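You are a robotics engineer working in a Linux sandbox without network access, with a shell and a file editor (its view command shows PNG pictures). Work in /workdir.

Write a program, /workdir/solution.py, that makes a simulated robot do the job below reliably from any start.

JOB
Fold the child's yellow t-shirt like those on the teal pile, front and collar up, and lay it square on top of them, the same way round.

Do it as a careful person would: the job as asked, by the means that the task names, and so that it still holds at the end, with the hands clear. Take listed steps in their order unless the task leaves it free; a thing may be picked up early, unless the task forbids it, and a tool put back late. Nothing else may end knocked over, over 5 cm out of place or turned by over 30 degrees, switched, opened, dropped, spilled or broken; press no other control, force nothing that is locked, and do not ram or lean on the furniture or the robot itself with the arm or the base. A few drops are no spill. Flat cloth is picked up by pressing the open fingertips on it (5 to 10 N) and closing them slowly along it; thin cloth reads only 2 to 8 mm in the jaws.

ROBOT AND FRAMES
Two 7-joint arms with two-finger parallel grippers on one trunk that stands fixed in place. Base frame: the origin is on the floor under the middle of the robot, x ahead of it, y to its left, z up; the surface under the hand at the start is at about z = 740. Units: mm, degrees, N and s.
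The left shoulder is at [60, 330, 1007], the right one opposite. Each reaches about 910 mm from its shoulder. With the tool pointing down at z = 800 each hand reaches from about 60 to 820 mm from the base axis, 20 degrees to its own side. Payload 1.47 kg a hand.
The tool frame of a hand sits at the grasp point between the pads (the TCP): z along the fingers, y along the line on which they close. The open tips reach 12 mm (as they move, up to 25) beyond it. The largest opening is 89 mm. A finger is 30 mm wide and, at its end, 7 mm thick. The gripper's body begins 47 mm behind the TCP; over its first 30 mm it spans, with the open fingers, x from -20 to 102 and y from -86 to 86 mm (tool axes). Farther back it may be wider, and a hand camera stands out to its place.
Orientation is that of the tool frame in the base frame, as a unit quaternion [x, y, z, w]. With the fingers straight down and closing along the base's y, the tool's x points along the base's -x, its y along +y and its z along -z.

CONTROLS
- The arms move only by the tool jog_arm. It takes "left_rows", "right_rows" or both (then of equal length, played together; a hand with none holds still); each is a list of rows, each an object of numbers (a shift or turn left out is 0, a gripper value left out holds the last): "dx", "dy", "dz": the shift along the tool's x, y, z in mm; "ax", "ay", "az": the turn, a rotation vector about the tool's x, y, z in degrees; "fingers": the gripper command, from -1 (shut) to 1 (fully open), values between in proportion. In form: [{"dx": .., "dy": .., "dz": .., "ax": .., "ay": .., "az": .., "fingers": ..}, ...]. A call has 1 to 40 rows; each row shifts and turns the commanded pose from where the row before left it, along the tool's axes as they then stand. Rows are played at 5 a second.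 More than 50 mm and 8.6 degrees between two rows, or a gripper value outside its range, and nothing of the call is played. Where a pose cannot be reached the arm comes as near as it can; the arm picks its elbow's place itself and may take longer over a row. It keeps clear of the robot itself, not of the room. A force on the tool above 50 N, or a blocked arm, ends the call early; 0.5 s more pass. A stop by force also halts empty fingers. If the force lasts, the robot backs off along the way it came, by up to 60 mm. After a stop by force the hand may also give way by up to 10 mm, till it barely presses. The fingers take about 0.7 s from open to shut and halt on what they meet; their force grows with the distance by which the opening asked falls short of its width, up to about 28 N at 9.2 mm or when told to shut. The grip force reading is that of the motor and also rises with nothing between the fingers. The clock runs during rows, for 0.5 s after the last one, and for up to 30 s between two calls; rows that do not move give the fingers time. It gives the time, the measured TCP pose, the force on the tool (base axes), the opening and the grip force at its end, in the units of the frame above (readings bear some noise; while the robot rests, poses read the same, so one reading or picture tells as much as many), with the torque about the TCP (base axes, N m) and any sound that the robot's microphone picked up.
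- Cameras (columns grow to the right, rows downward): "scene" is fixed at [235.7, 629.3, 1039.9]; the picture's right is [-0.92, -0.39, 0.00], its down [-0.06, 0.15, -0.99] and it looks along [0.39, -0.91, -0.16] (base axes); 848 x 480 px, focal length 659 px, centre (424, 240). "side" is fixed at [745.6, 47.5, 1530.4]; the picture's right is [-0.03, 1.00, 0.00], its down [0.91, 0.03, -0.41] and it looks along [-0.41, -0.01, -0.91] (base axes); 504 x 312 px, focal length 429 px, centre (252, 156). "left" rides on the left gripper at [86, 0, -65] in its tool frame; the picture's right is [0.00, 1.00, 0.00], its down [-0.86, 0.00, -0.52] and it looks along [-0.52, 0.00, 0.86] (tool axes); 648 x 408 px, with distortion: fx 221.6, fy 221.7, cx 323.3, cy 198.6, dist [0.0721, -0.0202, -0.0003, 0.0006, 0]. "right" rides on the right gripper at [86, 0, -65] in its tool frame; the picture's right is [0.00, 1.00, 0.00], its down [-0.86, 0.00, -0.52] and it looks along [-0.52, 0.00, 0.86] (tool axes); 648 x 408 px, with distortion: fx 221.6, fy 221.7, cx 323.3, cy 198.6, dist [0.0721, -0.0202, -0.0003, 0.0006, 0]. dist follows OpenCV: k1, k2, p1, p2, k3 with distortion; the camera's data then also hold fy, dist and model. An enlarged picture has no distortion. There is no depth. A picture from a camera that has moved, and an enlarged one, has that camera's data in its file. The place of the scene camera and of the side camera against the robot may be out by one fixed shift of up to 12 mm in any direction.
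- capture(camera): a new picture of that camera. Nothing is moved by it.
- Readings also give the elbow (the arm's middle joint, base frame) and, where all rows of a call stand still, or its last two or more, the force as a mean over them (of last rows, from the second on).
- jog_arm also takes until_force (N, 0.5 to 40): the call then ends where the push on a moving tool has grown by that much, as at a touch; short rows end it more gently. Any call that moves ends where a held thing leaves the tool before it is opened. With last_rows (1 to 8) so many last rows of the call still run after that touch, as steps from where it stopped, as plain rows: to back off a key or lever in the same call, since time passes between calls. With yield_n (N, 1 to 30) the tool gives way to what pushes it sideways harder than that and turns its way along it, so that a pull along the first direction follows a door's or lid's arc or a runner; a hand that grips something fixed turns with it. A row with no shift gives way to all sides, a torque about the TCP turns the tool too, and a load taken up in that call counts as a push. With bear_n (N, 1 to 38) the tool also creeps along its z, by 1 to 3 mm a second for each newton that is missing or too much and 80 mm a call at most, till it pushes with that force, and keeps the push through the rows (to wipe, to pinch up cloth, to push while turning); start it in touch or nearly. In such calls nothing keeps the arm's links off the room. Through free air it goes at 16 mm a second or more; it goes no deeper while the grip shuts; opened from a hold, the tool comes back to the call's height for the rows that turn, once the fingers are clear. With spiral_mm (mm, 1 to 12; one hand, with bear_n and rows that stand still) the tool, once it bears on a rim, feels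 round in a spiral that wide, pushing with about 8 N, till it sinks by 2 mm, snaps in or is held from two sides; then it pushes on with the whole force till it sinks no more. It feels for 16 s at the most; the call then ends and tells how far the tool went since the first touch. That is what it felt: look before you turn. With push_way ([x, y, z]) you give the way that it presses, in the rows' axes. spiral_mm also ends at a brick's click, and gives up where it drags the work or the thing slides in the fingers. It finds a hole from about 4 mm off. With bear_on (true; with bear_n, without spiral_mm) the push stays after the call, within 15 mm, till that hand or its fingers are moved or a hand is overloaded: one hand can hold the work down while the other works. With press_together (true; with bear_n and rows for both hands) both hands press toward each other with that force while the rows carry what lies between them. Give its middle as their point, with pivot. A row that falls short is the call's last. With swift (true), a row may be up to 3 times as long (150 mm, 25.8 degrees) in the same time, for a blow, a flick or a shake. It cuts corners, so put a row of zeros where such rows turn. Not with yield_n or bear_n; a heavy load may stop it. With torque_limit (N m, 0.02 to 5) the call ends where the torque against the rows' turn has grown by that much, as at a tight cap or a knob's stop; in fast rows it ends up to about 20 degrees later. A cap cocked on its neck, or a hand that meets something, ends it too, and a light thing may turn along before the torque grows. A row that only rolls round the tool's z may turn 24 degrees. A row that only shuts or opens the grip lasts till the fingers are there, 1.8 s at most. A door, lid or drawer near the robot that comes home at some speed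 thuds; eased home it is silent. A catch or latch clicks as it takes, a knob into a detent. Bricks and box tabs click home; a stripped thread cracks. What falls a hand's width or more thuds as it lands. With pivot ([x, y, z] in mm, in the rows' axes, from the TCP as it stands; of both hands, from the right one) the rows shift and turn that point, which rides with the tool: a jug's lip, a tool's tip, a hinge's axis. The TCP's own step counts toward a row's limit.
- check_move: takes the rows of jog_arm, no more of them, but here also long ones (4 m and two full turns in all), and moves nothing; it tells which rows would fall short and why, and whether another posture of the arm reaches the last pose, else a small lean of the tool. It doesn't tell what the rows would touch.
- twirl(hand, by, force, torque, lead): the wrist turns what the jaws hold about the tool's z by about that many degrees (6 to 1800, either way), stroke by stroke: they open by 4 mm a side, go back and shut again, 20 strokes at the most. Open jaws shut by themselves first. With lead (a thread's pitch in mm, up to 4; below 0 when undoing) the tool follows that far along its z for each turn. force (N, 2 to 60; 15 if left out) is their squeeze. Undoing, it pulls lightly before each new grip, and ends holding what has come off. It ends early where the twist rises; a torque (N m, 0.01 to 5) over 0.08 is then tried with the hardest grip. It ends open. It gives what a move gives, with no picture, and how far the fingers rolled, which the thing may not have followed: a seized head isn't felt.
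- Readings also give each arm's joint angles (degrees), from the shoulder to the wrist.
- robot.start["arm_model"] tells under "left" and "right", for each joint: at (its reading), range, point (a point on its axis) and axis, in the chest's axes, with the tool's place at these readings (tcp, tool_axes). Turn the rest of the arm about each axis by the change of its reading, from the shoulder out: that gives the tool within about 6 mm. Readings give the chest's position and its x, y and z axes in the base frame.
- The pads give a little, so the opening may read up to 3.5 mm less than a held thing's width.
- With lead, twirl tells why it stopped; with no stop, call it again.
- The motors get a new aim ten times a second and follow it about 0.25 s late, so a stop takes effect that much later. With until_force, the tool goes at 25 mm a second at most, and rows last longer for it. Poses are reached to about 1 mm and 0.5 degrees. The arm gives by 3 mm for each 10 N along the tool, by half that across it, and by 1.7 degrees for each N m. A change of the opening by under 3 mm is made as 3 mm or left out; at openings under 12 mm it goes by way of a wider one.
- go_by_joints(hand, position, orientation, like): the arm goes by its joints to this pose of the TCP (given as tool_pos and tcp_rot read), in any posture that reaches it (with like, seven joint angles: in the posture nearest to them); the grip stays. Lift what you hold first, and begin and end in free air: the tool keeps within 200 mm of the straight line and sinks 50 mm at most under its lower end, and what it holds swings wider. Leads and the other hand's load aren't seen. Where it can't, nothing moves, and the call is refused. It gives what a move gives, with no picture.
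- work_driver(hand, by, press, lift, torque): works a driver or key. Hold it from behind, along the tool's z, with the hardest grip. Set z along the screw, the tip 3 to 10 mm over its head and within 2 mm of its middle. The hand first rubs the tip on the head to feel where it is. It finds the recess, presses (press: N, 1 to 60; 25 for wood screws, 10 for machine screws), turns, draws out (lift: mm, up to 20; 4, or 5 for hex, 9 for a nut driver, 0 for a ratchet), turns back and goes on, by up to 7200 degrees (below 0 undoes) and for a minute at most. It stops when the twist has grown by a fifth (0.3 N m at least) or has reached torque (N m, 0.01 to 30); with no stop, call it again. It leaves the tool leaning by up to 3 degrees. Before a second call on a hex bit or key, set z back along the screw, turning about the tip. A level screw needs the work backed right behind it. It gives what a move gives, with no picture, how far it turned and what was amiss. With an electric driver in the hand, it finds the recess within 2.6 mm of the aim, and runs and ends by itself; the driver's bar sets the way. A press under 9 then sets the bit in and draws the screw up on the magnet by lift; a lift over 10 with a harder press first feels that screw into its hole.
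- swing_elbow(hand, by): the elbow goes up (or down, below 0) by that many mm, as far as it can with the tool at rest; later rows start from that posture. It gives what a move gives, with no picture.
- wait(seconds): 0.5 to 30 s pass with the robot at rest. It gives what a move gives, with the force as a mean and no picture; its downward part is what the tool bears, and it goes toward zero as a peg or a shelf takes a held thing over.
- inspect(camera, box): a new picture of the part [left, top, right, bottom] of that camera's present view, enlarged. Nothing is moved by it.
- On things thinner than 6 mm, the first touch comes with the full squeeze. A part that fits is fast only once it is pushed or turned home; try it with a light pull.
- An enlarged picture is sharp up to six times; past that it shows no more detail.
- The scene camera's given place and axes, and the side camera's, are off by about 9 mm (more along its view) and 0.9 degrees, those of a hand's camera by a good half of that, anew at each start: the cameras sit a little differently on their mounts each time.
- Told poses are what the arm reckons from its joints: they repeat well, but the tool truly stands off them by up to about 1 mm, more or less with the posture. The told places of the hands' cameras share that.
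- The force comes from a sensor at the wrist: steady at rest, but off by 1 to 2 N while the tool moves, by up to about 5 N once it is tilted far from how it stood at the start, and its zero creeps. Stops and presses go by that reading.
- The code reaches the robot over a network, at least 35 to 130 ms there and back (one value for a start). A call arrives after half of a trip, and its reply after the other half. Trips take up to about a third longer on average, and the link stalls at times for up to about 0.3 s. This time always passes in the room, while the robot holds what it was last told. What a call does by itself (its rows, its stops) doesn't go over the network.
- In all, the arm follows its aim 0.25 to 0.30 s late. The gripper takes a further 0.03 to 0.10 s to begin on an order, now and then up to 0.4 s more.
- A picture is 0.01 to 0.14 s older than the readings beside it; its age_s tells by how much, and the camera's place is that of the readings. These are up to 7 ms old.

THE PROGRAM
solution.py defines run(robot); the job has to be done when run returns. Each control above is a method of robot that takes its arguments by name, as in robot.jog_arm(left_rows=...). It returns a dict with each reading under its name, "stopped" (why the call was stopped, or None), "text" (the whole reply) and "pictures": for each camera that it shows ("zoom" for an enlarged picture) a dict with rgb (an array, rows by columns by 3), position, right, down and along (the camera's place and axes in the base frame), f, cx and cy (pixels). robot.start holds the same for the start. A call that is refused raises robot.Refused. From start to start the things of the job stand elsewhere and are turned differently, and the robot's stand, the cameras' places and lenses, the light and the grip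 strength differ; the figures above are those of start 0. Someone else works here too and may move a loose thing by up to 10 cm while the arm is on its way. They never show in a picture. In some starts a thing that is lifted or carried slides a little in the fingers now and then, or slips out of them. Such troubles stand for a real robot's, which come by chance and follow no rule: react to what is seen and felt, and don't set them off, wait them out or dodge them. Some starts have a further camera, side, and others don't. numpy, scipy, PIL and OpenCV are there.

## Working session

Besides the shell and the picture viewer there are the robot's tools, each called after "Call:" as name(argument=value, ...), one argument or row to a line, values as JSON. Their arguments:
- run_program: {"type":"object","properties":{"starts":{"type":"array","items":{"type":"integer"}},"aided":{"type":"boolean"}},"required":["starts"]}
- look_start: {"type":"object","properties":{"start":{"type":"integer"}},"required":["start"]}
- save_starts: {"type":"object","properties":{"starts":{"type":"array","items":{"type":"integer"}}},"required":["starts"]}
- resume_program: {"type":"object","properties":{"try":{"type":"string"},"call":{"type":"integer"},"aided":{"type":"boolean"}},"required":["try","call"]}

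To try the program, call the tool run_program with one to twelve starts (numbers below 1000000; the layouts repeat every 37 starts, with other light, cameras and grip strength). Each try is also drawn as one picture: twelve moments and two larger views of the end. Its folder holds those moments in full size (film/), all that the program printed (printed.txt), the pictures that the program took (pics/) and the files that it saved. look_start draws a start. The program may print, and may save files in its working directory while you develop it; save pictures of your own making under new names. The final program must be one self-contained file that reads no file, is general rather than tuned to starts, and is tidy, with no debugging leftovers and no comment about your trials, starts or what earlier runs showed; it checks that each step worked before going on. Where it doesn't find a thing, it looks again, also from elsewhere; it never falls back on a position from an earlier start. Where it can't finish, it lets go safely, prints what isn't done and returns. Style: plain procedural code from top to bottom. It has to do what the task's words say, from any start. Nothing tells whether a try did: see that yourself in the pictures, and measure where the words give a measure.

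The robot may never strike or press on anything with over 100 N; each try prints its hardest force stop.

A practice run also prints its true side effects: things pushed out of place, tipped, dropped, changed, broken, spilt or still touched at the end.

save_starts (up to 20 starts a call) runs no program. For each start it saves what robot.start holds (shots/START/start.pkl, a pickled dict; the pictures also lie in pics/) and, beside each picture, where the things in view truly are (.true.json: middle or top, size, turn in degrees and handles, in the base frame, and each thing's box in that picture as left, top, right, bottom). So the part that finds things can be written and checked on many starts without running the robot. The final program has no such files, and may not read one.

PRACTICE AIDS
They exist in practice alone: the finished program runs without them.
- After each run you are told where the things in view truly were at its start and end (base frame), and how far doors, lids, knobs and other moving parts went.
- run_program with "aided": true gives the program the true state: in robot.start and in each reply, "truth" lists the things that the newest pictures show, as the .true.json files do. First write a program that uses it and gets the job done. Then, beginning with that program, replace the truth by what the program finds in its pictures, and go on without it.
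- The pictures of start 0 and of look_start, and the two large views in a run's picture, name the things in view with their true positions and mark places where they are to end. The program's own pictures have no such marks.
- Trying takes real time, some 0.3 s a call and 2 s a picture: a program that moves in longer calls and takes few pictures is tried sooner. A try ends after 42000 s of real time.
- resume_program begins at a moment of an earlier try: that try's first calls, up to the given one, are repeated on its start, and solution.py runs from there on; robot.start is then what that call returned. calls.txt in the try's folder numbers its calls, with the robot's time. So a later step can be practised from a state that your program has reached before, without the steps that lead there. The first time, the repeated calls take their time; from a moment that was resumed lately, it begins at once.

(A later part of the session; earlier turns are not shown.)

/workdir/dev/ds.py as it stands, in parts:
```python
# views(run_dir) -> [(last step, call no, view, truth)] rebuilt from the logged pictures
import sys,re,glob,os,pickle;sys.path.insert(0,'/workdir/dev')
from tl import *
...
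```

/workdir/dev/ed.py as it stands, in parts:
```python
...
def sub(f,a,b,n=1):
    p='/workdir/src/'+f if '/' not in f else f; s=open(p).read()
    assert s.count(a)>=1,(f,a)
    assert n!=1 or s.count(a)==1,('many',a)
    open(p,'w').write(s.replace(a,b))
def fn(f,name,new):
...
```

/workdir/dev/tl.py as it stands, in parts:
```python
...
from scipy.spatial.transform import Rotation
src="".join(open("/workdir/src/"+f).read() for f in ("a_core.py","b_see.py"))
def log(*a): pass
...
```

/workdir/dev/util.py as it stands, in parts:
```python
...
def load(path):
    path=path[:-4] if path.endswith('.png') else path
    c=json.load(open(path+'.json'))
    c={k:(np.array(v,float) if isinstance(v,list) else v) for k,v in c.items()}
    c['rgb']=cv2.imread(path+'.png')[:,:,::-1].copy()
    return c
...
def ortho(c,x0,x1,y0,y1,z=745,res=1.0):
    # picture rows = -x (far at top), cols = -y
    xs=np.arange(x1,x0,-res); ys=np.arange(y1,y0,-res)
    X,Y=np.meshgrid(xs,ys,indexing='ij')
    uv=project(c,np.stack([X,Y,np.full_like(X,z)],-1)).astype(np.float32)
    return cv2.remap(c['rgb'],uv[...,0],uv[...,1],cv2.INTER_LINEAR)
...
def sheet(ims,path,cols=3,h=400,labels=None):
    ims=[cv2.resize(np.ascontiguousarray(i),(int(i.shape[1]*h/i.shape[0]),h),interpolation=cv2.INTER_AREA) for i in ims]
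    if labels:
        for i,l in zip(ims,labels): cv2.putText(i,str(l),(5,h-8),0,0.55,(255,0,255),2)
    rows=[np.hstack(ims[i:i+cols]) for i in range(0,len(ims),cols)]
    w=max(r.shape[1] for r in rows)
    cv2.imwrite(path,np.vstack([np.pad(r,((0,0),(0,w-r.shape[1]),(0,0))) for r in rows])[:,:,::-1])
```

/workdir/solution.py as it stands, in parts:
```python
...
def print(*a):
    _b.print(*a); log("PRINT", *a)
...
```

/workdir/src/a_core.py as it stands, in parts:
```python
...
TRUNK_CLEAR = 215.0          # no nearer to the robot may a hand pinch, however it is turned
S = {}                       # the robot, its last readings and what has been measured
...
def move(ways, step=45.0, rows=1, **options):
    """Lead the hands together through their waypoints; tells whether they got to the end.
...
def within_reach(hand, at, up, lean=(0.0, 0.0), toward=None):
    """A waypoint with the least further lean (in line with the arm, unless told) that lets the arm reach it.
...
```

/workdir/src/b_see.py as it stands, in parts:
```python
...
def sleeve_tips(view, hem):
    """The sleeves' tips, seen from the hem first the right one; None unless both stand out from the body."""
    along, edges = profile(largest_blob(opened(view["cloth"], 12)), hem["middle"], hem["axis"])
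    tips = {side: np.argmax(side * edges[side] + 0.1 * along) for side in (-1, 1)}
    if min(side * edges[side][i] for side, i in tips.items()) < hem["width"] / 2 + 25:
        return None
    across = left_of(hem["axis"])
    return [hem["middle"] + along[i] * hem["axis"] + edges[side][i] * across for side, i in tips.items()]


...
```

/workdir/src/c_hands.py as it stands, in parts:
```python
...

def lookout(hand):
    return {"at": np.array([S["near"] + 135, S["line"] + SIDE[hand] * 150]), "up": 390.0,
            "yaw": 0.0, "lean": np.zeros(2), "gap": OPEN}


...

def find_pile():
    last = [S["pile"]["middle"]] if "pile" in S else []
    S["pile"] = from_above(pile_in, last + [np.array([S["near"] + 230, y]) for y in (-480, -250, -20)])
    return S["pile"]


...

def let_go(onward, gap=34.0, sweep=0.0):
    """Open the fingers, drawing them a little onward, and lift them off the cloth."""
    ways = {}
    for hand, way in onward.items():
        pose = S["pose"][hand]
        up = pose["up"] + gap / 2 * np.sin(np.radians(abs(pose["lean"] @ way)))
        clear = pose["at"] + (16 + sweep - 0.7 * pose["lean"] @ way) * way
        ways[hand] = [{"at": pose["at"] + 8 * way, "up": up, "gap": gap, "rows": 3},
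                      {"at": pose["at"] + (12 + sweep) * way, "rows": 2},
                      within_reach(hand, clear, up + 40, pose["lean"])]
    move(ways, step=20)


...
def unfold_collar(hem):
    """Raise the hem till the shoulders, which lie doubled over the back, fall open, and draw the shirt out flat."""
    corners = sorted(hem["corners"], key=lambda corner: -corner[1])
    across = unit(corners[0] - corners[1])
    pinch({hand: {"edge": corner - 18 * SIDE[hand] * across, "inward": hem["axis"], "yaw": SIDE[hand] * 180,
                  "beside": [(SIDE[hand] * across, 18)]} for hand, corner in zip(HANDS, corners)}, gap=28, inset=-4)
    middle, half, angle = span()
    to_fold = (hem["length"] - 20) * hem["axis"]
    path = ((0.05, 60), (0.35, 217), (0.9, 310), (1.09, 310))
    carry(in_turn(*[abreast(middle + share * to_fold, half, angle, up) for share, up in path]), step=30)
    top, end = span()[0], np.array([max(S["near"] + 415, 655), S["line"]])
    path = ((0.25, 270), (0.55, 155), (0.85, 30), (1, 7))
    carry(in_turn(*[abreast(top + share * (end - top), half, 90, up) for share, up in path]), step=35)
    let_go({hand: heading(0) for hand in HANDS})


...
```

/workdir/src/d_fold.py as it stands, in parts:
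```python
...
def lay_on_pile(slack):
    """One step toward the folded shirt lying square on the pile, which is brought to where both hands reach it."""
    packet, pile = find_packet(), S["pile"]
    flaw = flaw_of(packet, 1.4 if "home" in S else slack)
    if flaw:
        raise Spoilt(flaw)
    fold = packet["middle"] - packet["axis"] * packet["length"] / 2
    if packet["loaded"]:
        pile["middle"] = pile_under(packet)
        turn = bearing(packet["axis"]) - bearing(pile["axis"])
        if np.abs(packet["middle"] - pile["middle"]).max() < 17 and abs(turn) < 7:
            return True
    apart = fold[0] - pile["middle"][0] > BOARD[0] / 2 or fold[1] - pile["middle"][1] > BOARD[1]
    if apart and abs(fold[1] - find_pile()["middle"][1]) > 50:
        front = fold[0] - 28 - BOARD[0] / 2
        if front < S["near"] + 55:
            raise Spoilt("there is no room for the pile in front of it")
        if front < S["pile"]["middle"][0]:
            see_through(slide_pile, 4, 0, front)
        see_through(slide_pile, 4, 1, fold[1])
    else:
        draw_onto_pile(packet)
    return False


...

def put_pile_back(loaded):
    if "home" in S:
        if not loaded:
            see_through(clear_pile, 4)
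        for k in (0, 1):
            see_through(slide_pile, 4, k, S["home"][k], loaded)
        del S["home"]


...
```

View /workdir/view/a.png

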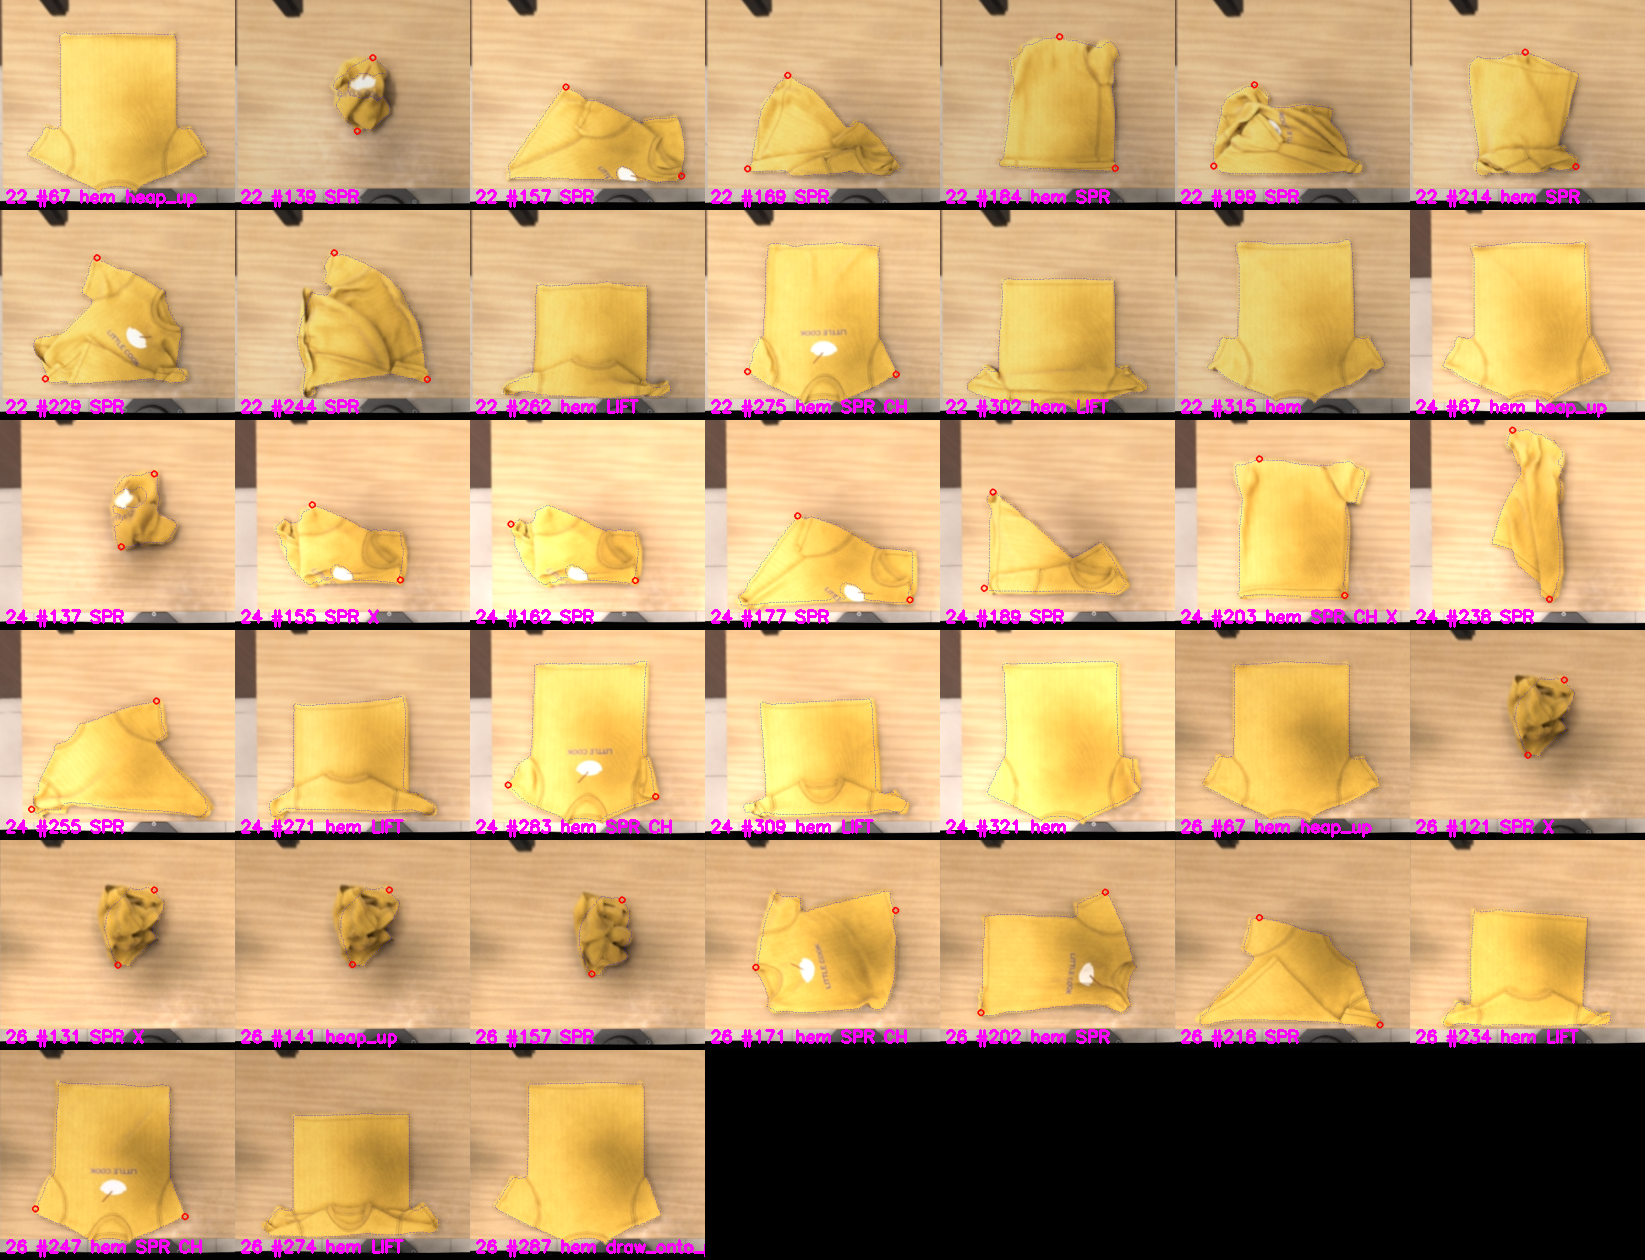

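```bash
cd /workdir && cat > /tmp/e.py <<'EOF'
import sys; sys.path.insert(0,'/workdir/dev')
from ed import *
sub('c_hands.py','max(S["near"] + 415, 655)','max(S["near"] + 415, 678)')
fn('c_hands.py','let_go','''
def let_go(onward, gap=34.0, sweep=0.0):
    """Open the fingers, draw them a little onward (farther, to unroll an edge) and lift them off the cloth."""
    ways = {}
    for hand, way in onward.items():
        at, lean = S["pose"][hand]["at"], S["pose"][hand]["lean"]
        up = S["pose"][hand]["up"] + gap / 2 * np.sin(np.radians(abs(lean @ way)))
        ways[hand] = [{"at": at + 8 * way, "up": up, "gap": gap, "rows": 3},
                      dict(within_reach(hand, at + (12 + sweep) * way, up, lean), up=up, rows=2),
                      within_reach(hand, at + (16 + sweep - 0.7 * lean @ way) * way, up + 40, lean)]
    move(ways, step=20)
''')
sub('d_fold.py','''        if front < S["near"] + 55:''','''        if front < max(S["near"] + 55, TRUNK_CLEAR + 110):''')
EOF
python /tmp/e.py && python dev/build.py && python dev/undef.py; ls runs/020_start33 runs/020_start33/pics | tail -12; tail -5 runs/020_start33/calls.txt | cut -c1-200; cat runs/020_start33/pics/$(ls runs/020_start33/pics | grep json | tail -3 | head -1) | head -c 700; echo; cat dev/ds.py dev/looks.py | head -50
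```

```text
undefined set() unused {'run'} long [] 1172
220_scene.json
220_scene.png
222_right.json
222_right.png
230_right.json
230_right.png
233_right.json
233_right.png
241_right.json
241_right.png
246_scene.json
246_scene.png
206 418.1 s capture
207 420.9 s jog_arm
208 422.3 s go_by_joints
209 425.5 s jog_arm
210 425.6 s capture
{"position": [463.1, 1.9, 1190.0], "right": [1.0, 0.0045, 0.0056], "down": [0.0033, -0.9809, 0.1945], "along": [0.0064, -0.1945, -0.9809], "f": 221.6, "cx": 323.3, "cy": 198.6, "fy": 221.7, "dist": [0.0721, -0.0202, -0.0003, 0.0006, 0], "model": "radial", "age_s": 0.124}
# views(run_dir) -> [(last step, call no, view, truth)] rebuilt from the logged pictures
import sys,re,glob,os,pickle;sys.path.insert(0,'/workdir/dev')
from tl import *
import looks
STEPS=('spread','change_hands','unfold_collar','fold_side','fold_in_half','lay_on_pile')
def setup(txt):
    fresh()
    for h in HANDS:
        m=re.findall(r'gauge '+h+r' \w+ \w+ \[\[([^\]]*)\], \[([^\]]*)\]\] (\S+)',txt)[-1]
        S['mount'][h]=(np.array(m[0].split(),float),np.array(m[1].split(),float)); S['table'][h]=float(m[2])
    S['near']=float(re.search(r"withdraw[^\n]* R \[([\d.]+)",txt[txt.index('gauge right'):]).group(1))-135
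def views(d):
    txt=open(d+'/log.txt').read(); setup(txt); F={l.split()[0]:f for l,f in looks.shots(d)}
    out=[]; step=None; k=0; L=txt.split('\n')
    for i,l in enumerate(L):
        if 'let_go' in l:
            s=[x for x in STEPS if f"'{x}'" in l]; s=s[0] if s else 'setback'
            step=s
        if "capture right ['shoot', 'look']" in l:
            cams=[cam(F[L[i-1].split()[0]]),cam(F[l.split()[0]])]
            v=survey(cams)
            if step and v:
                if step=='fold_side': k+=1
                elif step in('spread','unfold_collar'): k=0
                t=eval('['+re.sub(r'\] ','], ',re.sub(r' \S+ \S+$','',L[i+1].split('TRUE ')[1]))+']') if 'TRUE' in L[i+1] else None
                out.append((step+(str(k) if step=='fold_side' else ''),l.split()[0],v,t))
            step=None
    return out
def load(runs):
    out=[]
    for r in runs:
        for d in sorted(glob.glob(f'/workdir/runs/{r}_start*'),key=lambda d:int(d.split('start')[1])):
            p='/workdir/cache/'+d.split('/')[-1]+'.pkl'
            if not os.path.exists(p):
                V=views(d); pickle.dump((V,{k:S[k] for k in('table','mount','colours','near')}),open(p,'wb'))
            yield (d.split('/')[-1].replace('_start','/'),)+pickle.load(open(p,'rb'))
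# usage: looks.py run [starts...]  -> one row per try: top views of every look that differs, and the last pile view
import sys,re,glob,os;sys.path.insert(0,'/workdir/dev')
import util,numpy as np,cv2
def shots(d):
    L=open(d+'/log.txt').read().split('\n')
    pics=sorted(glob.glob(d+'/pics/*.png')); caps=[l for l in L if re.match(r'#\d+ (capture|inspect)',l)]
    pics=[p for p in pics if not os.path.basename(p).startswith('000')]
    return list(zip(caps,pics[-len(caps):]))
def top(f,res=2.0,x=(200,860),y=(-290,290),z=746):
    return util.ortho(util.load(f),x[0],x[1],y[0],y[1],z,res)
if __name__=='__main__':
    run=sys.argv[1]; N=int(os.environ.get('N',7)); skip=int(os.environ.get('SKIP',1)); H=int(os.environ.get('H',220))
    ds=[f'/workdir/runs/{run}_start{s}' for s in sys.argv[2:]] or sorted(glob.glob(f'/workdir/runs/{run}_start*'),key=lambda d:int(d.split('start')[1]))
    ims=[];labs=[]
```

```bash
cd /workdir && python - <<'EOF'
import sys; sys.path.insert(0,'/workdir/dev')
from ed import *
sub('b_see.py','''"""The sleeves' tips, seen from the hem first the right one; None unless both stand out from the body."""''',
'''"""The sleeves' tips, first the right one as seen from the hem; None unless both stand out from the body."""''')
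sub('c_hands.py','''    return lookout''','''    return lookout''',0) if False else None
sub('c_hands.py','''def lookout(hand):
''','''def lookout(hand):
    """The pose from which a hand's camera overlooks the work."""
''')
sub('c_hands.py','''def find_pile():
''','''def find_pile():
    """The pile as seen from straight above, looked for first where it last was."""
''')
sub('d_fold.py','''def put_pile_back(loaded):
''','''def put_pile_back(loaded):
    """Return the pile to its place, if it was moved; a shirt that went on badly is taken off first."""
''')
s=open('/workdir/src/b_see.py').read(); open('/workdir/src/b_see.py','w').write('\n\n'+s.lstrip('\n'))
EOF
python dev/build.py && python dev/undef.py && grep -n -B3 -A2 "^# ------" solution.py | grep -c . && python - <<'EOF'
import re
s=open('/workdir/solution.py').read()
print(re.findall(r'\S.*\n(?:\n|\n\n\n+)(?:def|class) \w+',s)[:12])
print([l for l in s.split('\n') if '#' in l and not l.startswith('# ---')])
EOF
cp -r src src_v6
```

```text
undefined set() unused {'run'} long [] 1176
69
['# ---------------------------------------------------------------- geometry\n\ndef unit', '# ---------------------------------------------------------------- arms\n\ndef call', '# ---------------------------------------------------------------- cameras\n\ndef shoot', '# ---------------------------------------------------------------- what is on the table\n\ndef yellowness', '# ---------------------------------------------------------------- looking round\n\ndef lookout', '# ---------------------------------------------------------------- handling cloth\n\ndef pinch', '# ---------------------------------------------------------------- spreading the shirt\n\ndef hang_by', '# ----------------------------------------------------------------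 folding\n\ndef arch', '# ---------------------------------------------------------------- the pile\n\ndef slide_pile', '# ---------------------------------------------------------------- the job\n\ndef fold_and_stack']
['OPEN = 89.0                  # widest opening', 'TIP = 24.3                   # fingertips beyond the TCP at small openings', "LENS = np.array([86.0, 0.0, -65.0])   # a hand camera's nominal place in the tool frame", 'CELL = 2.0                   # mesh of the top views', 'SHIRT_LENGTH = 420.0         # from hem to collar', "SLEEVE_REACH = 235.0         # from the shirt's middle to a sleeve's tip", 'BOARD = np.array([270.0, 230.0])      # the board under the pile, along x and y', 'TRUNK_CLEAR = 215.0          # no nearer to the robot may a hand pinch, however it is turned', 'S = {}                       # the robot, its last readings and what has been measured', '        length += 9   # it closes up a little when it is carried', '        if abs(yaw) > 225:   # rolled round in rows, the wrist would drag the elbow toward the other arm']
```

Call:
run_program(
  starts=[52,53,54,55,56,57,58,59,60,61,62,63],
)

```text
start 52: the program ran to its end; ended at 404 s after 195 calls; force stops 0; side effects: none; picture: runs/021_start52/film.png
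truly, at the start (base frame, mm): yellow t-shirt middle [518.0, -14.0, 772.0], its own corners (two of the hem, then the upper outer ends) [[597.0, -9.0, 741.0], [525.0, -18.0, 741.0], [469.0, 84.0, 741.0], [573.0, -91.0, 741.0]], the middle of its top edge [434.0, 8.0, 745.0], 20% lying open; folded teal t-shirt middle [466.0, -435.0, 779.0], turned -89.0 degrees; folded teal t-shirt middle [476.0, -430.0, 758.0], turned -91.0 degrees; linen board middle [471.0, -430.0, 744.0], turned -90.0 degrees
truly, at the end (base frame, mm): yellow t-shirt middle [455.0, -437.0, 802.0], its own corners (two of the hem, then the upper outer ends) [[526.0, -423.0, 797.0], [528.0, -466.0, 798.0], [509.0, -395.0, 811.0], [447.0, -433.0, 797.0]], the middle of its top edge [573.0, -428.0, 787.0], 28% lying open
The shirt lies folded on the pile.

start 53: the program ran to its end; ended at 419 s after 188 calls; force stops 0; side effects: none; picture: runs/021_start53/film.png
truly, at the start (base frame, mm): yellow t-shirt middle [568.0, -114.0, 772.0], its own corners (two of the hem, then the upper outer ends) [[647.0, -109.0, 741.0], [575.0, -118.0, 741.0], [519.0, -16.0, 741.0], [623.0, -191.0, 741.0]], the middle of its top edge [484.0, -92.0, 745.0], 20% lying open; folded teal t-shirt middle [516.0, -534.0, 779.0], turned -89.0 degrees; folded teal t-shirt middle [526.0, -530.0, 758.0], turned -91.0 degrees; linen board middle [521.0, -530.0, 744.0], turned -90.0 degrees
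truly, at the end (base frame, mm): yellow t-shirt middle [500.0, -531.0, 803.0], its own corners (two of the hem, then the upper outer ends) [[560.0, -474.0, 807.0], [579.0, -571.0, 799.0], [540.0, -499.0, 812.0], [526.0, -525.0, 800.0]], the middle of its top edge [616.0, -525.0, 791.0], 28% lying open
The shirt lies folded on the pile.

start 54: the program ran to its end; ended at 403 s after 195 calls; force stops 0; side effects: none; picture: runs/021_start54/film.png
truly, at the start (base frame, mm): yellow t-shirt middle [518.0, -64.0, 772.0], its own corners (two of the hem, then the upper outer ends) [[597.0, -59.0, 741.0], [525.0, -68.0, 741.0], [469.0, 34.0, 741.0], [573.0, -141.0, 741.0]], the middle of its top edge [434.0, -42.0, 745.0], 20% lying open; folded teal t-shirt middle [466.0, -485.0, 779.0], turned -89.0 degrees; folded teal t-shirt middle [476.0, -480.0, 758.0], turned -91.0 degrees; linen board middle [471.0, -480.0, 744.0], turned -90.0 degrees
truly, at the end (base frame, mm): yellow t-shirt middle [461.0, -482.0, 803.0], its own corners (two of the hem, then the upper outer ends) [[531.0, -419.0, 798.0], [547.0, -488.0, 798.0], [505.0, -442.0, 813.0], [444.0, -442.0, 804.0]], the middle of its top edge [574.0, -502.0, 790.0], 29% lying open
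The shirt lies folded on the pile.

start 55: the program ran to its end; ended at 418 s after 197 calls; force stops 0; side effects: none; picture: runs/021_start55/film.png
truly, at the start (base frame, mm): yellow t-shirt middle [468.0, -114.0, 772.0], its own corners (two of the hem, then the upper outer ends) [[547.0, -109.0, 741.0], [475.0, -118.0, 741.0], [419.0, -16.0, 741.0], [523.0, -191.0, 741.0]], the middle of its top edge [384.0, -92.0, 745.0], 20% lying open; folded teal t-shirt middle [416.0, -535.0, 779.0], turned -89.0 degrees; folded teal t-shirt middle [426.0, -530.0, 758.0], turned -91.0 degrees; linen board middle [421.0, -530.0, 744.0], turned -90.0 degrees
truly, at the end (base frame, mm): yellow t-shirt middle [401.0, -532.0, 803.0], its own corners (two of the hem, then the upper outer ends) [[484.0, -504.0, 801.0], [467.0, -558.0, 806.0], [445.0, -510.0, 817.0], [437.0, -548.0, 795.0]], the middle of its top edge [517.0, -533.0, 790.0], 28% lying open
The shirt lies folded on the pile.

start 56: the program ran to its end; ended at 356 s after 183 calls; force stops 0; side effects: none; picture: runs/021_start56/film.png
truly, at the start (base frame, mm): yellow t-shirt middle [474.0, 4.0, 772.0], its own corners (two of the hem, then the upper outer ends) [[395.0, 0.0, 741.0], [467.0, 9.0, 741.0], [523.0, -94.0, 741.0], [419.0, 81.0, 741.0]], the middle of its top edge [558.0, -18.0, 745.0], 20% lying open; folded teal t-shirt middle [416.0, -435.0, 779.0], turned -89.0 degrees; folded teal t-shirt middle [426.0, -430.0, 758.0], turned -91.0 degrees; linen board middle [421.0, -430.0, 744.0], turned -90.0 degrees
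truly, at the end (base frame, mm): yellow t-shirt middle [401.0, -434.0, 802.0], its own corners (two of the hem, then the upper outer ends) [[476.0, -406.0, 798.0], [475.0, -471.0, 804.0], [438.0, -392.0, 803.0], [423.0, -422.0, 797.0]], the middle of its top edge [512.0, -444.0, 791.0], 29% lying open
The shirt lies folded on the pile.

start 57: the program ran to its end; ended at 372 s after 182 calls; force stops 0; side effects: none; picture: runs/021_start57/film.png
truly, at the start (base frame, mm): yellow t-shirt middle [524.0, 4.0, 772.0], its own corners (two of the hem, then the upper outer ends) [[445.0, 0.0, 741.0], [517.0, 9.0, 741.0], [573.0, -94.0, 741.0], [469.0, 81.0, 741.0]], the middle of its top edge [608.0, -18.0, 745.0], 20% lying open; folded teal t-shirt middle [466.0, -435.0, 779.0], turned -89.0 degrees; folded teal t-shirt middle [476.0, -430.0, 758.0], turned -91.0 degrees; linen board middle [471.0, -430.0, 744.0], turned -90.0 degrees
truly, at the end (base frame, mm): yellow t-shirt middle [455.0, -430.0, 802.0], its own corners (two of the hem, then the upper outer ends) [[519.0, -402.0, 803.0], [524.0, -457.0, 801.0], [488.0, -377.0, 802.0], [492.0, -457.0, 795.0]], the middle of its top edge [571.0, -423.0, 790.0], 29% lying open
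The shirt lies folded on the pile.

start 58: the program ran to its end; ended at 361 s after 176 calls; force stops 0; side effects: none; picture: runs/021_start58/film.png
truly, at the start (base frame, mm): yellow t-shirt middle [574.0, -96.0, 772.0], its own corners (two of the hem, then the upper outer ends) [[495.0, -100.0, 741.0], [567.0, -91.0, 741.0], [623.0, -194.0, 741.0], [519.0, -19.0, 741.0]], the middle of its top edge [658.0, -118.0, 745.0], 20% lying open; folded teal t-shirt middle [516.0, -534.0, 779.0], turned -89.0 degrees; folded teal t-shirt middle [526.0, -530.0, 758.0], turned -91.0 degrees
truly, at the end (base frame, mm): yellow t-shirt middle [506.0, -538.0, 802.0], its own corners (two of the hem, then the upper outer ends) [[580.0, -498.0, 799.0], [580.0, -557.0, 801.0], [548.0, -501.0, 809.0], [528.0, -517.0, 794.0]], the middle of its top edge [618.0, -556.0, 791.0], 29% lying open
The shirt lies folded on the pile.

start 59: the program ran to its end; ended at 410 s after 195 calls; force stops 0; side effects: none; picture: runs/021_start59/film.png
truly, at the start (base frame, mm): yellow t-shirt middle [518.0, -64.0, 772.0], its own corners (two of the hem, then the upper outer ends) [[597.0, -59.0, 741.0], [525.0, -68.0, 741.0], [469.0, 34.0, 741.0], [573.0, -141.0, 741.0]], the middle of its top edge [434.0, -42.0, 745.0], 20% lying open; folded teal t-shirt middle [466.0, -485.0, 779.0], turned -89.0 degrees; folded teal t-shirt middle [476.0, -480.0, 758.0], turned -91.0 degrees; linen board middle [471.0, -480.0, 744.0], turned -90.0 degrees
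truly, at the end (base frame, mm): yellow t-shirt middle [460.0, -484.0, 802.0], its own corners (two of the hem, then the upper outer ends) [[530.0, -469.0, 799.0], [527.0, -506.0, 800.0], [493.0, -437.0, 804.0], [497.0, -489.0, 799.0]], the middle of its top edge [577.0, -493.0, 790.0], 28% lying open
The shirt lies folded on the pile.

start 60: the program ran to its end; ended at 649 s after 280 calls; force stops 0; side effects: none; picture: runs/021_start60/film.png
truly, at the start (base frame, mm): yellow t-shirt middle [524.0, 4.0, 772.0], its own corners (two of the hem, then the upper outer ends) [[445.0, 0.0, 741.0], [517.0, 9.0, 741.0], [573.0, -94.0, 741.0], [469.0, 81.0, 741.0]], the middle of its top edge [608.0, -18.0, 745.0], 20% lying open; folded teal t-shirt middle [466.0, -435.0, 779.0], turned -89.0 degrees; folded teal t-shirt middle [476.0, -430.0, 758.0], turned -91.0 degrees; linen board middle [471.0, -430.0, 744.0], turned -90.0 degrees
truly, at the end (base frame, mm): yellow t-shirt middle [459.0, -435.0, 803.0], its own corners (two of the hem, then the upper outer ends) [[541.0, -399.0, 808.0], [528.0, -462.0, 797.0], [470.0, -480.0, 799.0], [498.0, -401.0, 801.0]], the middle of its top edge [571.0, -424.0, 793.0], 28% lying open
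The shirt lies folded on the pile.

start 61: the program ran to its end; ended at 423 s after 190 calls; force stops 0; side effects: none; picture: runs/021_start61/film.png
truly, at the start (base frame, mm): yellow t-shirt middle [568.0, -114.0, 772.0], its own corners (two of the hem, then the upper outer ends) [[647.0, -109.0, 741.0], [575.0, -118.0, 741.0], [519.0, -16.0, 741.0], [623.0, -191.0, 741.0]], the middle of its top edge [484.0, -92.0, 745.0], 20% lying open
truly, at the end (base frame, mm): yellow t-shirt middle [509.0, -526.0, 803.0], its own corners (two of the hem, then the upper outer ends) [[577.0, -479.0, 808.0], [580.0, -558.0, 805.0], [544.0, -479.0, 805.0], [533.0, -518.0, 798.0]], the middle of its top edge [622.0, -533.0, 790.0], 28% lying open
The shirt lies folded on the pile.

start 62: the program ran to its end; ended at 496 s after 227 calls; force stops 0; side effects: none; picture: runs/021_start62/film.png
truly, at the start (base frame, mm): yellow t-shirt middle [524.0, -46.0, 772.0], its own corners (two of the hem, then the upper outer ends) [[445.0, -50.0, 741.0], [517.0, -41.0, 741.0], [573.0, -144.0, 741.0], [469.0, 31.0, 741.0]], the middle of its top edge [608.0, -68.0, 745.0], 20% lying open; folded teal t-shirt middle [466.0, -485.0, 779.0], turned -89.0 degrees; folded teal t-shirt middle [476.0, -480.0, 758.0], turned -91.0 degrees; linen board middle [471.0, -480.0, 744.0], turned -90.0 degrees
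truly, at the end (base frame, mm): yellow t-shirt middle [454.0, -485.0, 802.0], its own corners (two of the hem, then the upper outer ends) [[514.0, -457.0, 798.0], [495.0, -516.0, 801.0], [491.0, -447.0, 803.0], [512.0, -515.0, 799.0]], the middle of its top edge [574.0, -500.0, 784.0], 29% lying open
Setback in fold_in_half: the cloth slipped from the fingers.
The shirt lies folded on the pile.

start 63: the program ran to its end; ended at 394 s after 195 calls; force stops 0; side effects: none; picture: runs/021_start63/film.png
truly, at the start (base frame, mm): yellow t-shirt middle [518.0, -64.0, 772.0], its own corners (two of the hem, then the upper outer ends) [[597.0, -59.0, 741.0], [525.0, -68.0, 741.0], [469.0, 34.0, 741.0], [573.0, -141.0, 741.0]], the middle of its top edge [434.0, -42.0, 745.0], 20% lying open; folded teal t-shirt middle [466.0, -485.0, 779.0], turned -89.0 degrees; folded teal t-shirt middle [476.0, -480.0, 758.0], turned -91.0 degrees; linen board middle [471.0, -480.0, 744.0], turned -90.0 degrees
truly, at the end (base frame, mm): yellow t-shirt middle [457.0, -488.0, 803.0], its own corners (two of the hem, then the upper outer ends) [[547.0, -469.0, 798.0], [531.0, -497.0, 804.0], [496.0, -464.0, 808.0], [512.0, -528.0, 799.0]], the middle of its top edge [564.0, -489.0, 791.0], 25% lying open
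The shirt lies folded on the pile.
```

```bash
cd /workdir && sed -n 1,40p dev/util.py && cat > dev/fin.py <<'EOF'
# last view from above of each try, measured against the white board: fin.py RUN [starts]
import sys,glob,json,os;sys.path.insert(0,'/workdir/dev')
import util,numpy as np,cv2
from scipy import ndimage
run=sys.argv[1]
ds=[f'/workdir/runs/{run}_start{s}' for s in sys.argv[2:]] or sorted(glob.glob(f'/workdir/runs/{run}_start*'),key=lambda d:int(d.split('start')[1]))
def warp(f,z,c,n=170):
    j=json.load(open(f[:-3]+'json')); im=cv2.imread(f)[...,::-1]
    X,Y=np.meshgrid(c[0]+np.arange(n,-n,-1.),c[1]+np.arange(n,-n,-1.),indexing='ij')
    P=np.dstack([X,Y,np.full_like(X,z)])-j['position']
    d=P@np.array(j['along']); x=P@np.array(j['right'])/d; y=P@np.array(j['down'])/d
    k1,k2,p1,p2,k3=j['dist']; r2=x*x+y*y; s=1+k1*r2+k2*r2**2
    return cv2.remap(im,(j['cx']-.5+j['f']*x*s).astype('f4'),(j['cy']-.5+j['fy']*y*s).astype('f4'),cv2.INTER_CUBIC),j
def big(m):
    l,n=ndimage.label(m); return l==1+np.argmax(np.bincount(l.ravel())[1:])
ims=[];labs=[]
for d in ds:
    fs=[f for f in sorted(glob.glob(d+'/pics/*_right.png')) if json.load(open(f[:-3]+'json'))['right'][0]>0.95]
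    f=fs[-1]; j=json.load(open(f[:-3]+'json')); c=np.array(j['position'][:2])+[0,-35]
    B,_=warp(f,748,c); Yw,_=warp(f,798,c)
    yl=lambda a:(a[...,1].astype(float)-a[...,2])/(a[...,1]+2.)
    b=B.astype(float); white=(np.abs(yl(B))<0.11)&(b.min(2)>0.62*np.percentile(b.min(2),99))&(np.abs(b[...,0]-b[...,2])<0.17*b.max(2))
    wood=np.median(yl(B)[:,:25]); sh=np.median(yl(Yw)[90:130,130:210]); lim=wood+.5*(sh-wood)
    cloth=ndimage.binary_fill_holes(big(ndimage.binary_opening((yl(Yw)>lim)&(Yw[...,0]>45),iterations=2)))
    near=ndimage.binary_dilation(ndimage.binary_fill_holes(big(ndimage.binary_opening(yl(B)>lim,iterations=2))),iterations=34)
    white=ndimage.binary_opening(white&near,iterations=1)
    (u,v),(w,h),a=cv2.minAreaRect(np.argwhere(white)[:,::-1].astype('f4'))
    while a>45: a-=90; w,h=h,w
    while a<-45: a+=90; w,h=h,w
    ex=np.array([np.sin(np.radians(a)),-np.cos(np.radians(a))]); ey=np.array([-np.cos(np.radians(a)),-np.sin(np.radians(a))])
    o=np.array([u,v])-5*ex-5*ey   # the top teal shirt's middle
    p=np.argwhere(cloth)[:,::-1]-o; px,py=p@ex,p@ey
    e=[px.min()+114.5,px.max()-114.5,py.min()+94.5,py.max()-94.5]
    (_,_),(cw,ch),ca=cv2.minAreaRect(np.argwhere(cloth)[:,::-1].astype('f4'))
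    while ca>45: ca-=90; cw,ch=ch,cw
    while ca<-45: ca+=90; cw,ch=ch,cw
    print(d.split('start')[1],'board %.0fx%.0f'%(h,w),'shirt %.0fx%.0f'%(ch,cw),'turn %.0f'%(a-ca),'edges near/far/right/left %+.0f %+.0f %+.0f %+.0f'%tuple(e),'fill %.2f'%(cloth.sum()/cw/ch))
    im=np.ascontiguousarray(Yw)
    cv2.polylines(im,[np.array([o+s*114.5*ex+t*94.5*ey for s,t in((1,1),(1,-1),(-1,-1),(-1,1))]).round().astype('i4')],True,(0,0,255),1)
    ims.append(im);labs.append(d.split('start')[1])
util.sheet(ims,'/workdir/view/a.png',4,380,labs)
EOF
rm -f view/*.png; python dev/fin.py 021
```

```text
import json,glob,os,numpy as np,cv2
def load(path):
    path=path[:-4] if path.endswith('.png') else path
    c=json.load(open(path+'.json'))
    c={k:(np.array(v,float) if isinstance(v,list) else v) for k,v in c.items()}
    c['rgb']=cv2.imread(path+'.png')[:,:,::-1].copy()
    return c
def project(c,P):
    d=np.asarray(P,float)-c['position']
    z=d@c['along']; x=d@c['right']/z; y=d@c['down']/z
    if c.get('dist') is not None:
        k1,k2,p1,p2,k3=c['dist']; r2=x*x+y*y; s=1+k1*r2+k2*r2*r2+k3*r2**3
        x,y=x*s+2*p1*x*y+p2*(r2+2*x*x), y*s+p1*(r2+2*y*y)+2*p2*x*y
    return np.stack([c['cx']+c['f']*x,c['cy']+c.get('fy',c['f'])*y],-1)
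def ortho(c,x0,x1,y0,y1,z=745,res=1.0):
    # picture rows = -x (far at top), cols = -y
    xs=np.arange(x1,x0,-res); ys=np.arange(y1,y0,-res)
    X,Y=np.meshgrid(xs,ys,indexing='ij')
    uv=project(c,np.stack([X,Y,np.full_like(X,z)],-1)).astype(np.float32)
    return cv2.remap(c['rgb'],uv[...,0],uv[...,1],cv2.INTER_LINEAR)
def grid(im,x1,y1,res=1.0,step=50):
    im=im.copy()
    for x in range(-1000,1200,step):
        r=int((x1-x)/res)
        if 0<=r<im.shape[0]:
            cv2.line(im,(0,r),(8,r),(255,0,0),1); cv2.putText(im,str(x),(9,r+4),0,0.35,(255,0,0),1)
            for y in range(-1000,1200,step):
                cv2.circle(im,(int((y1-y)/res),r),1,(0,0,255),-1)
    for y in range(-1000,1200,step):
        r=int((y1-y)/res)
        if 0<=r<im.shape[1]:
            cv2.line(im,(r,0),(r,8),(255,0,0),1); cv2.putText(im,str(y),(r-10,18),0,0.35,(255,0,0),1)
    return im
def sheet(ims,path,cols=3,h=400,labels=None):
    ims=[cv2.resize(np.ascontiguousarray(i),(int(i.shape[1]*h/i.shape[0]),h),interpolation=cv2.INTER_AREA) for i in ims]
    if labels:
        for i,l in zip(ims,labels): cv2.putText(i,str(l),(5,h-8),0,0.55,(255,0,255),2)
    rows=[np.hstack(ims[i:i+cols]) for i in range(0,len(ims),cols)]
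    w=max(r.shape[1] for r in rows)
    cv2.imwrite(path,np.vstack([np.pad(r,((0,0),(0,w-r.shape[1]),(0,0))) for r in rows])[:,:,::-1])
52 board 275x258 shirt 237x185 turn 0 edges near/far/right/left +7 +15 +14 +10 fill 0.90
53 board 268x256 shirt 235x183 turn 1 edges near/far/right/left +6 +12 +18 +12 fill 0.91
54 board 271x254 shirt 231x215 turn 4 edges near/far/right/left +6 +16 +6 +30 fill 0.84
55 board 262x224 shirt 225x179 turn 2 edges near/far/right/left +10 +7 +9 +2 fill 0.92
56 board 268x263 shirt 225x195 turn 0 edges near/far/right/left +6 +2 +15 +21 fill 0.91
57 board 269x228 shirt 232x195 turn 3 edges near/far/right/left +8 +11 +2 +12 fill 0.90
58 board 270x273 shirt 229x209 turn 0 edges near/far/right/left +6 +6 +8 +28 fill 0.90
59 board 273x260 shirt 236x188 turn -1 edges near/far/right/left +6 +13 +12 +11 fill 0.93
60 board 269x229 shirt 231x203 turn 4 edges near/far/right/left +10 +12 -11 +4 fill 0.83
61 board 268x227 shirt 229x192 turn 3 edges near/far/right/left +9 +12 +8 +10 fill 0.92
62 board 274x263 shirt 242x196 turn -2 edges near/far/right/left +0 +14 +5 +15 fill 0.91
63 board 274x232 shirt 233x194 turn 4 edges near/far/right/left +7 +11 +2 +7 fill 0.87
```

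View /workdir/view/a.png

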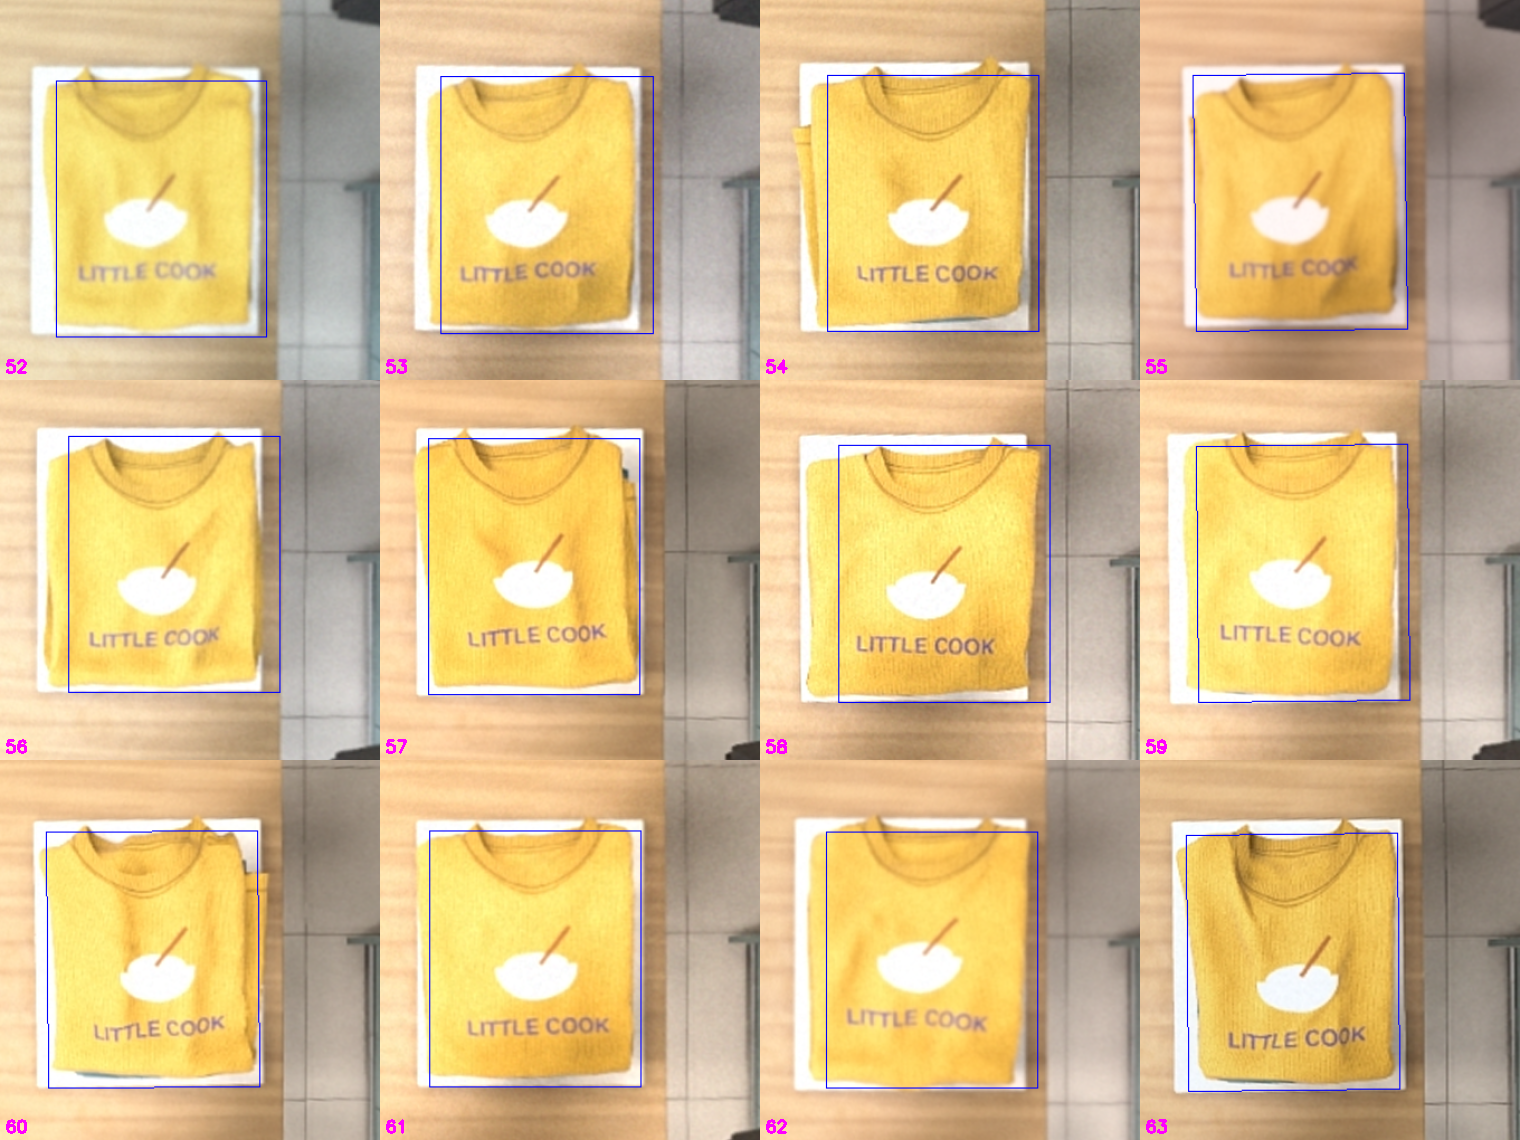

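```bash
cd /workdir && python - <<'EOF'
s=open('dev/fin.py').read()
s=s.replace("    white=ndimage.binary_opening(white&near,iterations=1)\n","""    white=ndimage.binary_opening(white&near,iterations=1)
    cols=np.nonzero(white.sum(0)>8)[0]; white[:,cols.min()+238:]=False
""")
open('dev/fin.py','w').write(s)
EOF
python dev/fin.py 021
cat > dev/trace.py <<'EOF'
# plain runs: flat shirt, side 1, strip, after half fold, packet on table, packet on pile: trace.py RUN starts
import sys,glob,json,os;sys.path.insert(0,'/workdir/dev')
import util,numpy as np,cv2
run=sys.argv[1]; ims=[];labs=[]
def ya(a): return ((a[...,1].astype(float)-a[...,2])/(a[...,1]+2.))
for s in sys.argv[2:]:
    d=f'/workdir/runs/{run}_start{s}'
    fs=[f for f in sorted(glob.glob(d+'/pics/*_right.png'))][1:]
    J=[json.load(open(f[:-3]+'json')) for f in fs]
    kind=''.join('A' if j['right'][0]>0.95 and j['position'][2]>1100 else 'L' if j['position'][2]>1200 else 'p' for j in J)
    import re
    ms=list(re.finditer(r'L+A',kind)); m=[m for m in ms if m.start()>8 and re.search(r'p+L+p+L+p+$',kind[:m.start()])]
    k=[x for x in ms if x.start()>8]
    first=[x for x in k if kind[x.start()-1]=='p']
    half,pile=first[int(os.environ.get('K',-2))],first[-1]
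    Ls=[x.start() for x in re.finditer(r'(?<=p)L',kind[:half.start()])][-3:]
    near=J[Ls[0]]['position'][0]+86-135
    print(s,kind)
    for i in Ls:
        ims.append(util.ortho(util.load(fs[i]),near-10,near+500,-230,230,746,1.4)); labs.append(s+' '+fs[i][-13:-10])
    for i,z in ((half.end()-1,756),(pile.end()-1,798)):
        c=np.array(J[i]['position'][:2])+[0,-35]
        ims.append(util.ortho(util.load(fs[i]),c[0]-160,c[0]+160,c[1]-150,c[1]+150,z,1.0)); labs.append(s+' '+fs[i][-13:-10])
util.sheet(ims,'/workdir/view/a.png',5,int(os.environ.get('H',330)),labs)
EOF
rm -f view/*.png; python dev/trace.py 021 54 60 57 58
```

```text
52 board 275x235 shirt 237x185 turn 0 edges near/far/right/left +7 +15 +2 -2 fill 0.90
53 board 268x228 shirt 235x183 turn 1 edges near/far/right/left +6 +12 +4 -2 fill 0.91
54 board 271x230 shirt 231x215 turn 4 edges near/far/right/left +6 +16 -6 +18 fill 0.84
55 board 262x224 shirt 225x179 turn 2 edges near/far/right/left +10 +7 +9 +2 fill 0.92
56 board 268x227 shirt 225x195 turn 0 edges near/far/right/left +6 +2 -3 +3 fill 0.91
57 board 269x228 shirt 232x195 turn 3 edges near/far/right/left +8 +11 +2 +12 fill 0.90
58 board 270x229 shirt 229x209 turn -0 edges near/far/right/left +5 +4 -16 +6 fill 0.90
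59 board 273x232 shirt 236x188 turn -1 edges near/far/right/left +6 +13 -2 -3 fill 0.93
60 board 269x229 shirt 231x203 turn 4 edges near/far/right/left +10 +12 -11 +4 fill 0.83
61 board 268x227 shirt 229x192 turn 3 edges near/far/right/left +9 +12 +8 +10 fill 0.92
62 board 275x232 shirt 242x196 turn -2 edges near/far/right/left +1 +15 -10 -0 fill 0.91
63 board 274x232 shirt 233x194 turn 4 edges near/far/right/left +7 +11 +2 +7 fill 0.87
54 LppALpLLpLpLLpLLpLLpLLAAAAAALAApLAAAAA
60 LppALpLLpLpLLpLpLLpLpLpLpLLpLLpLLpLLAAAAAALAApLAAAAA
57 LppALpLLpLLpLLpLLpLLAAAAAALAApLAAAAA
58 LppAALpLLpLLpLLpLLpLLAAAAAALAApLAAAAA
```

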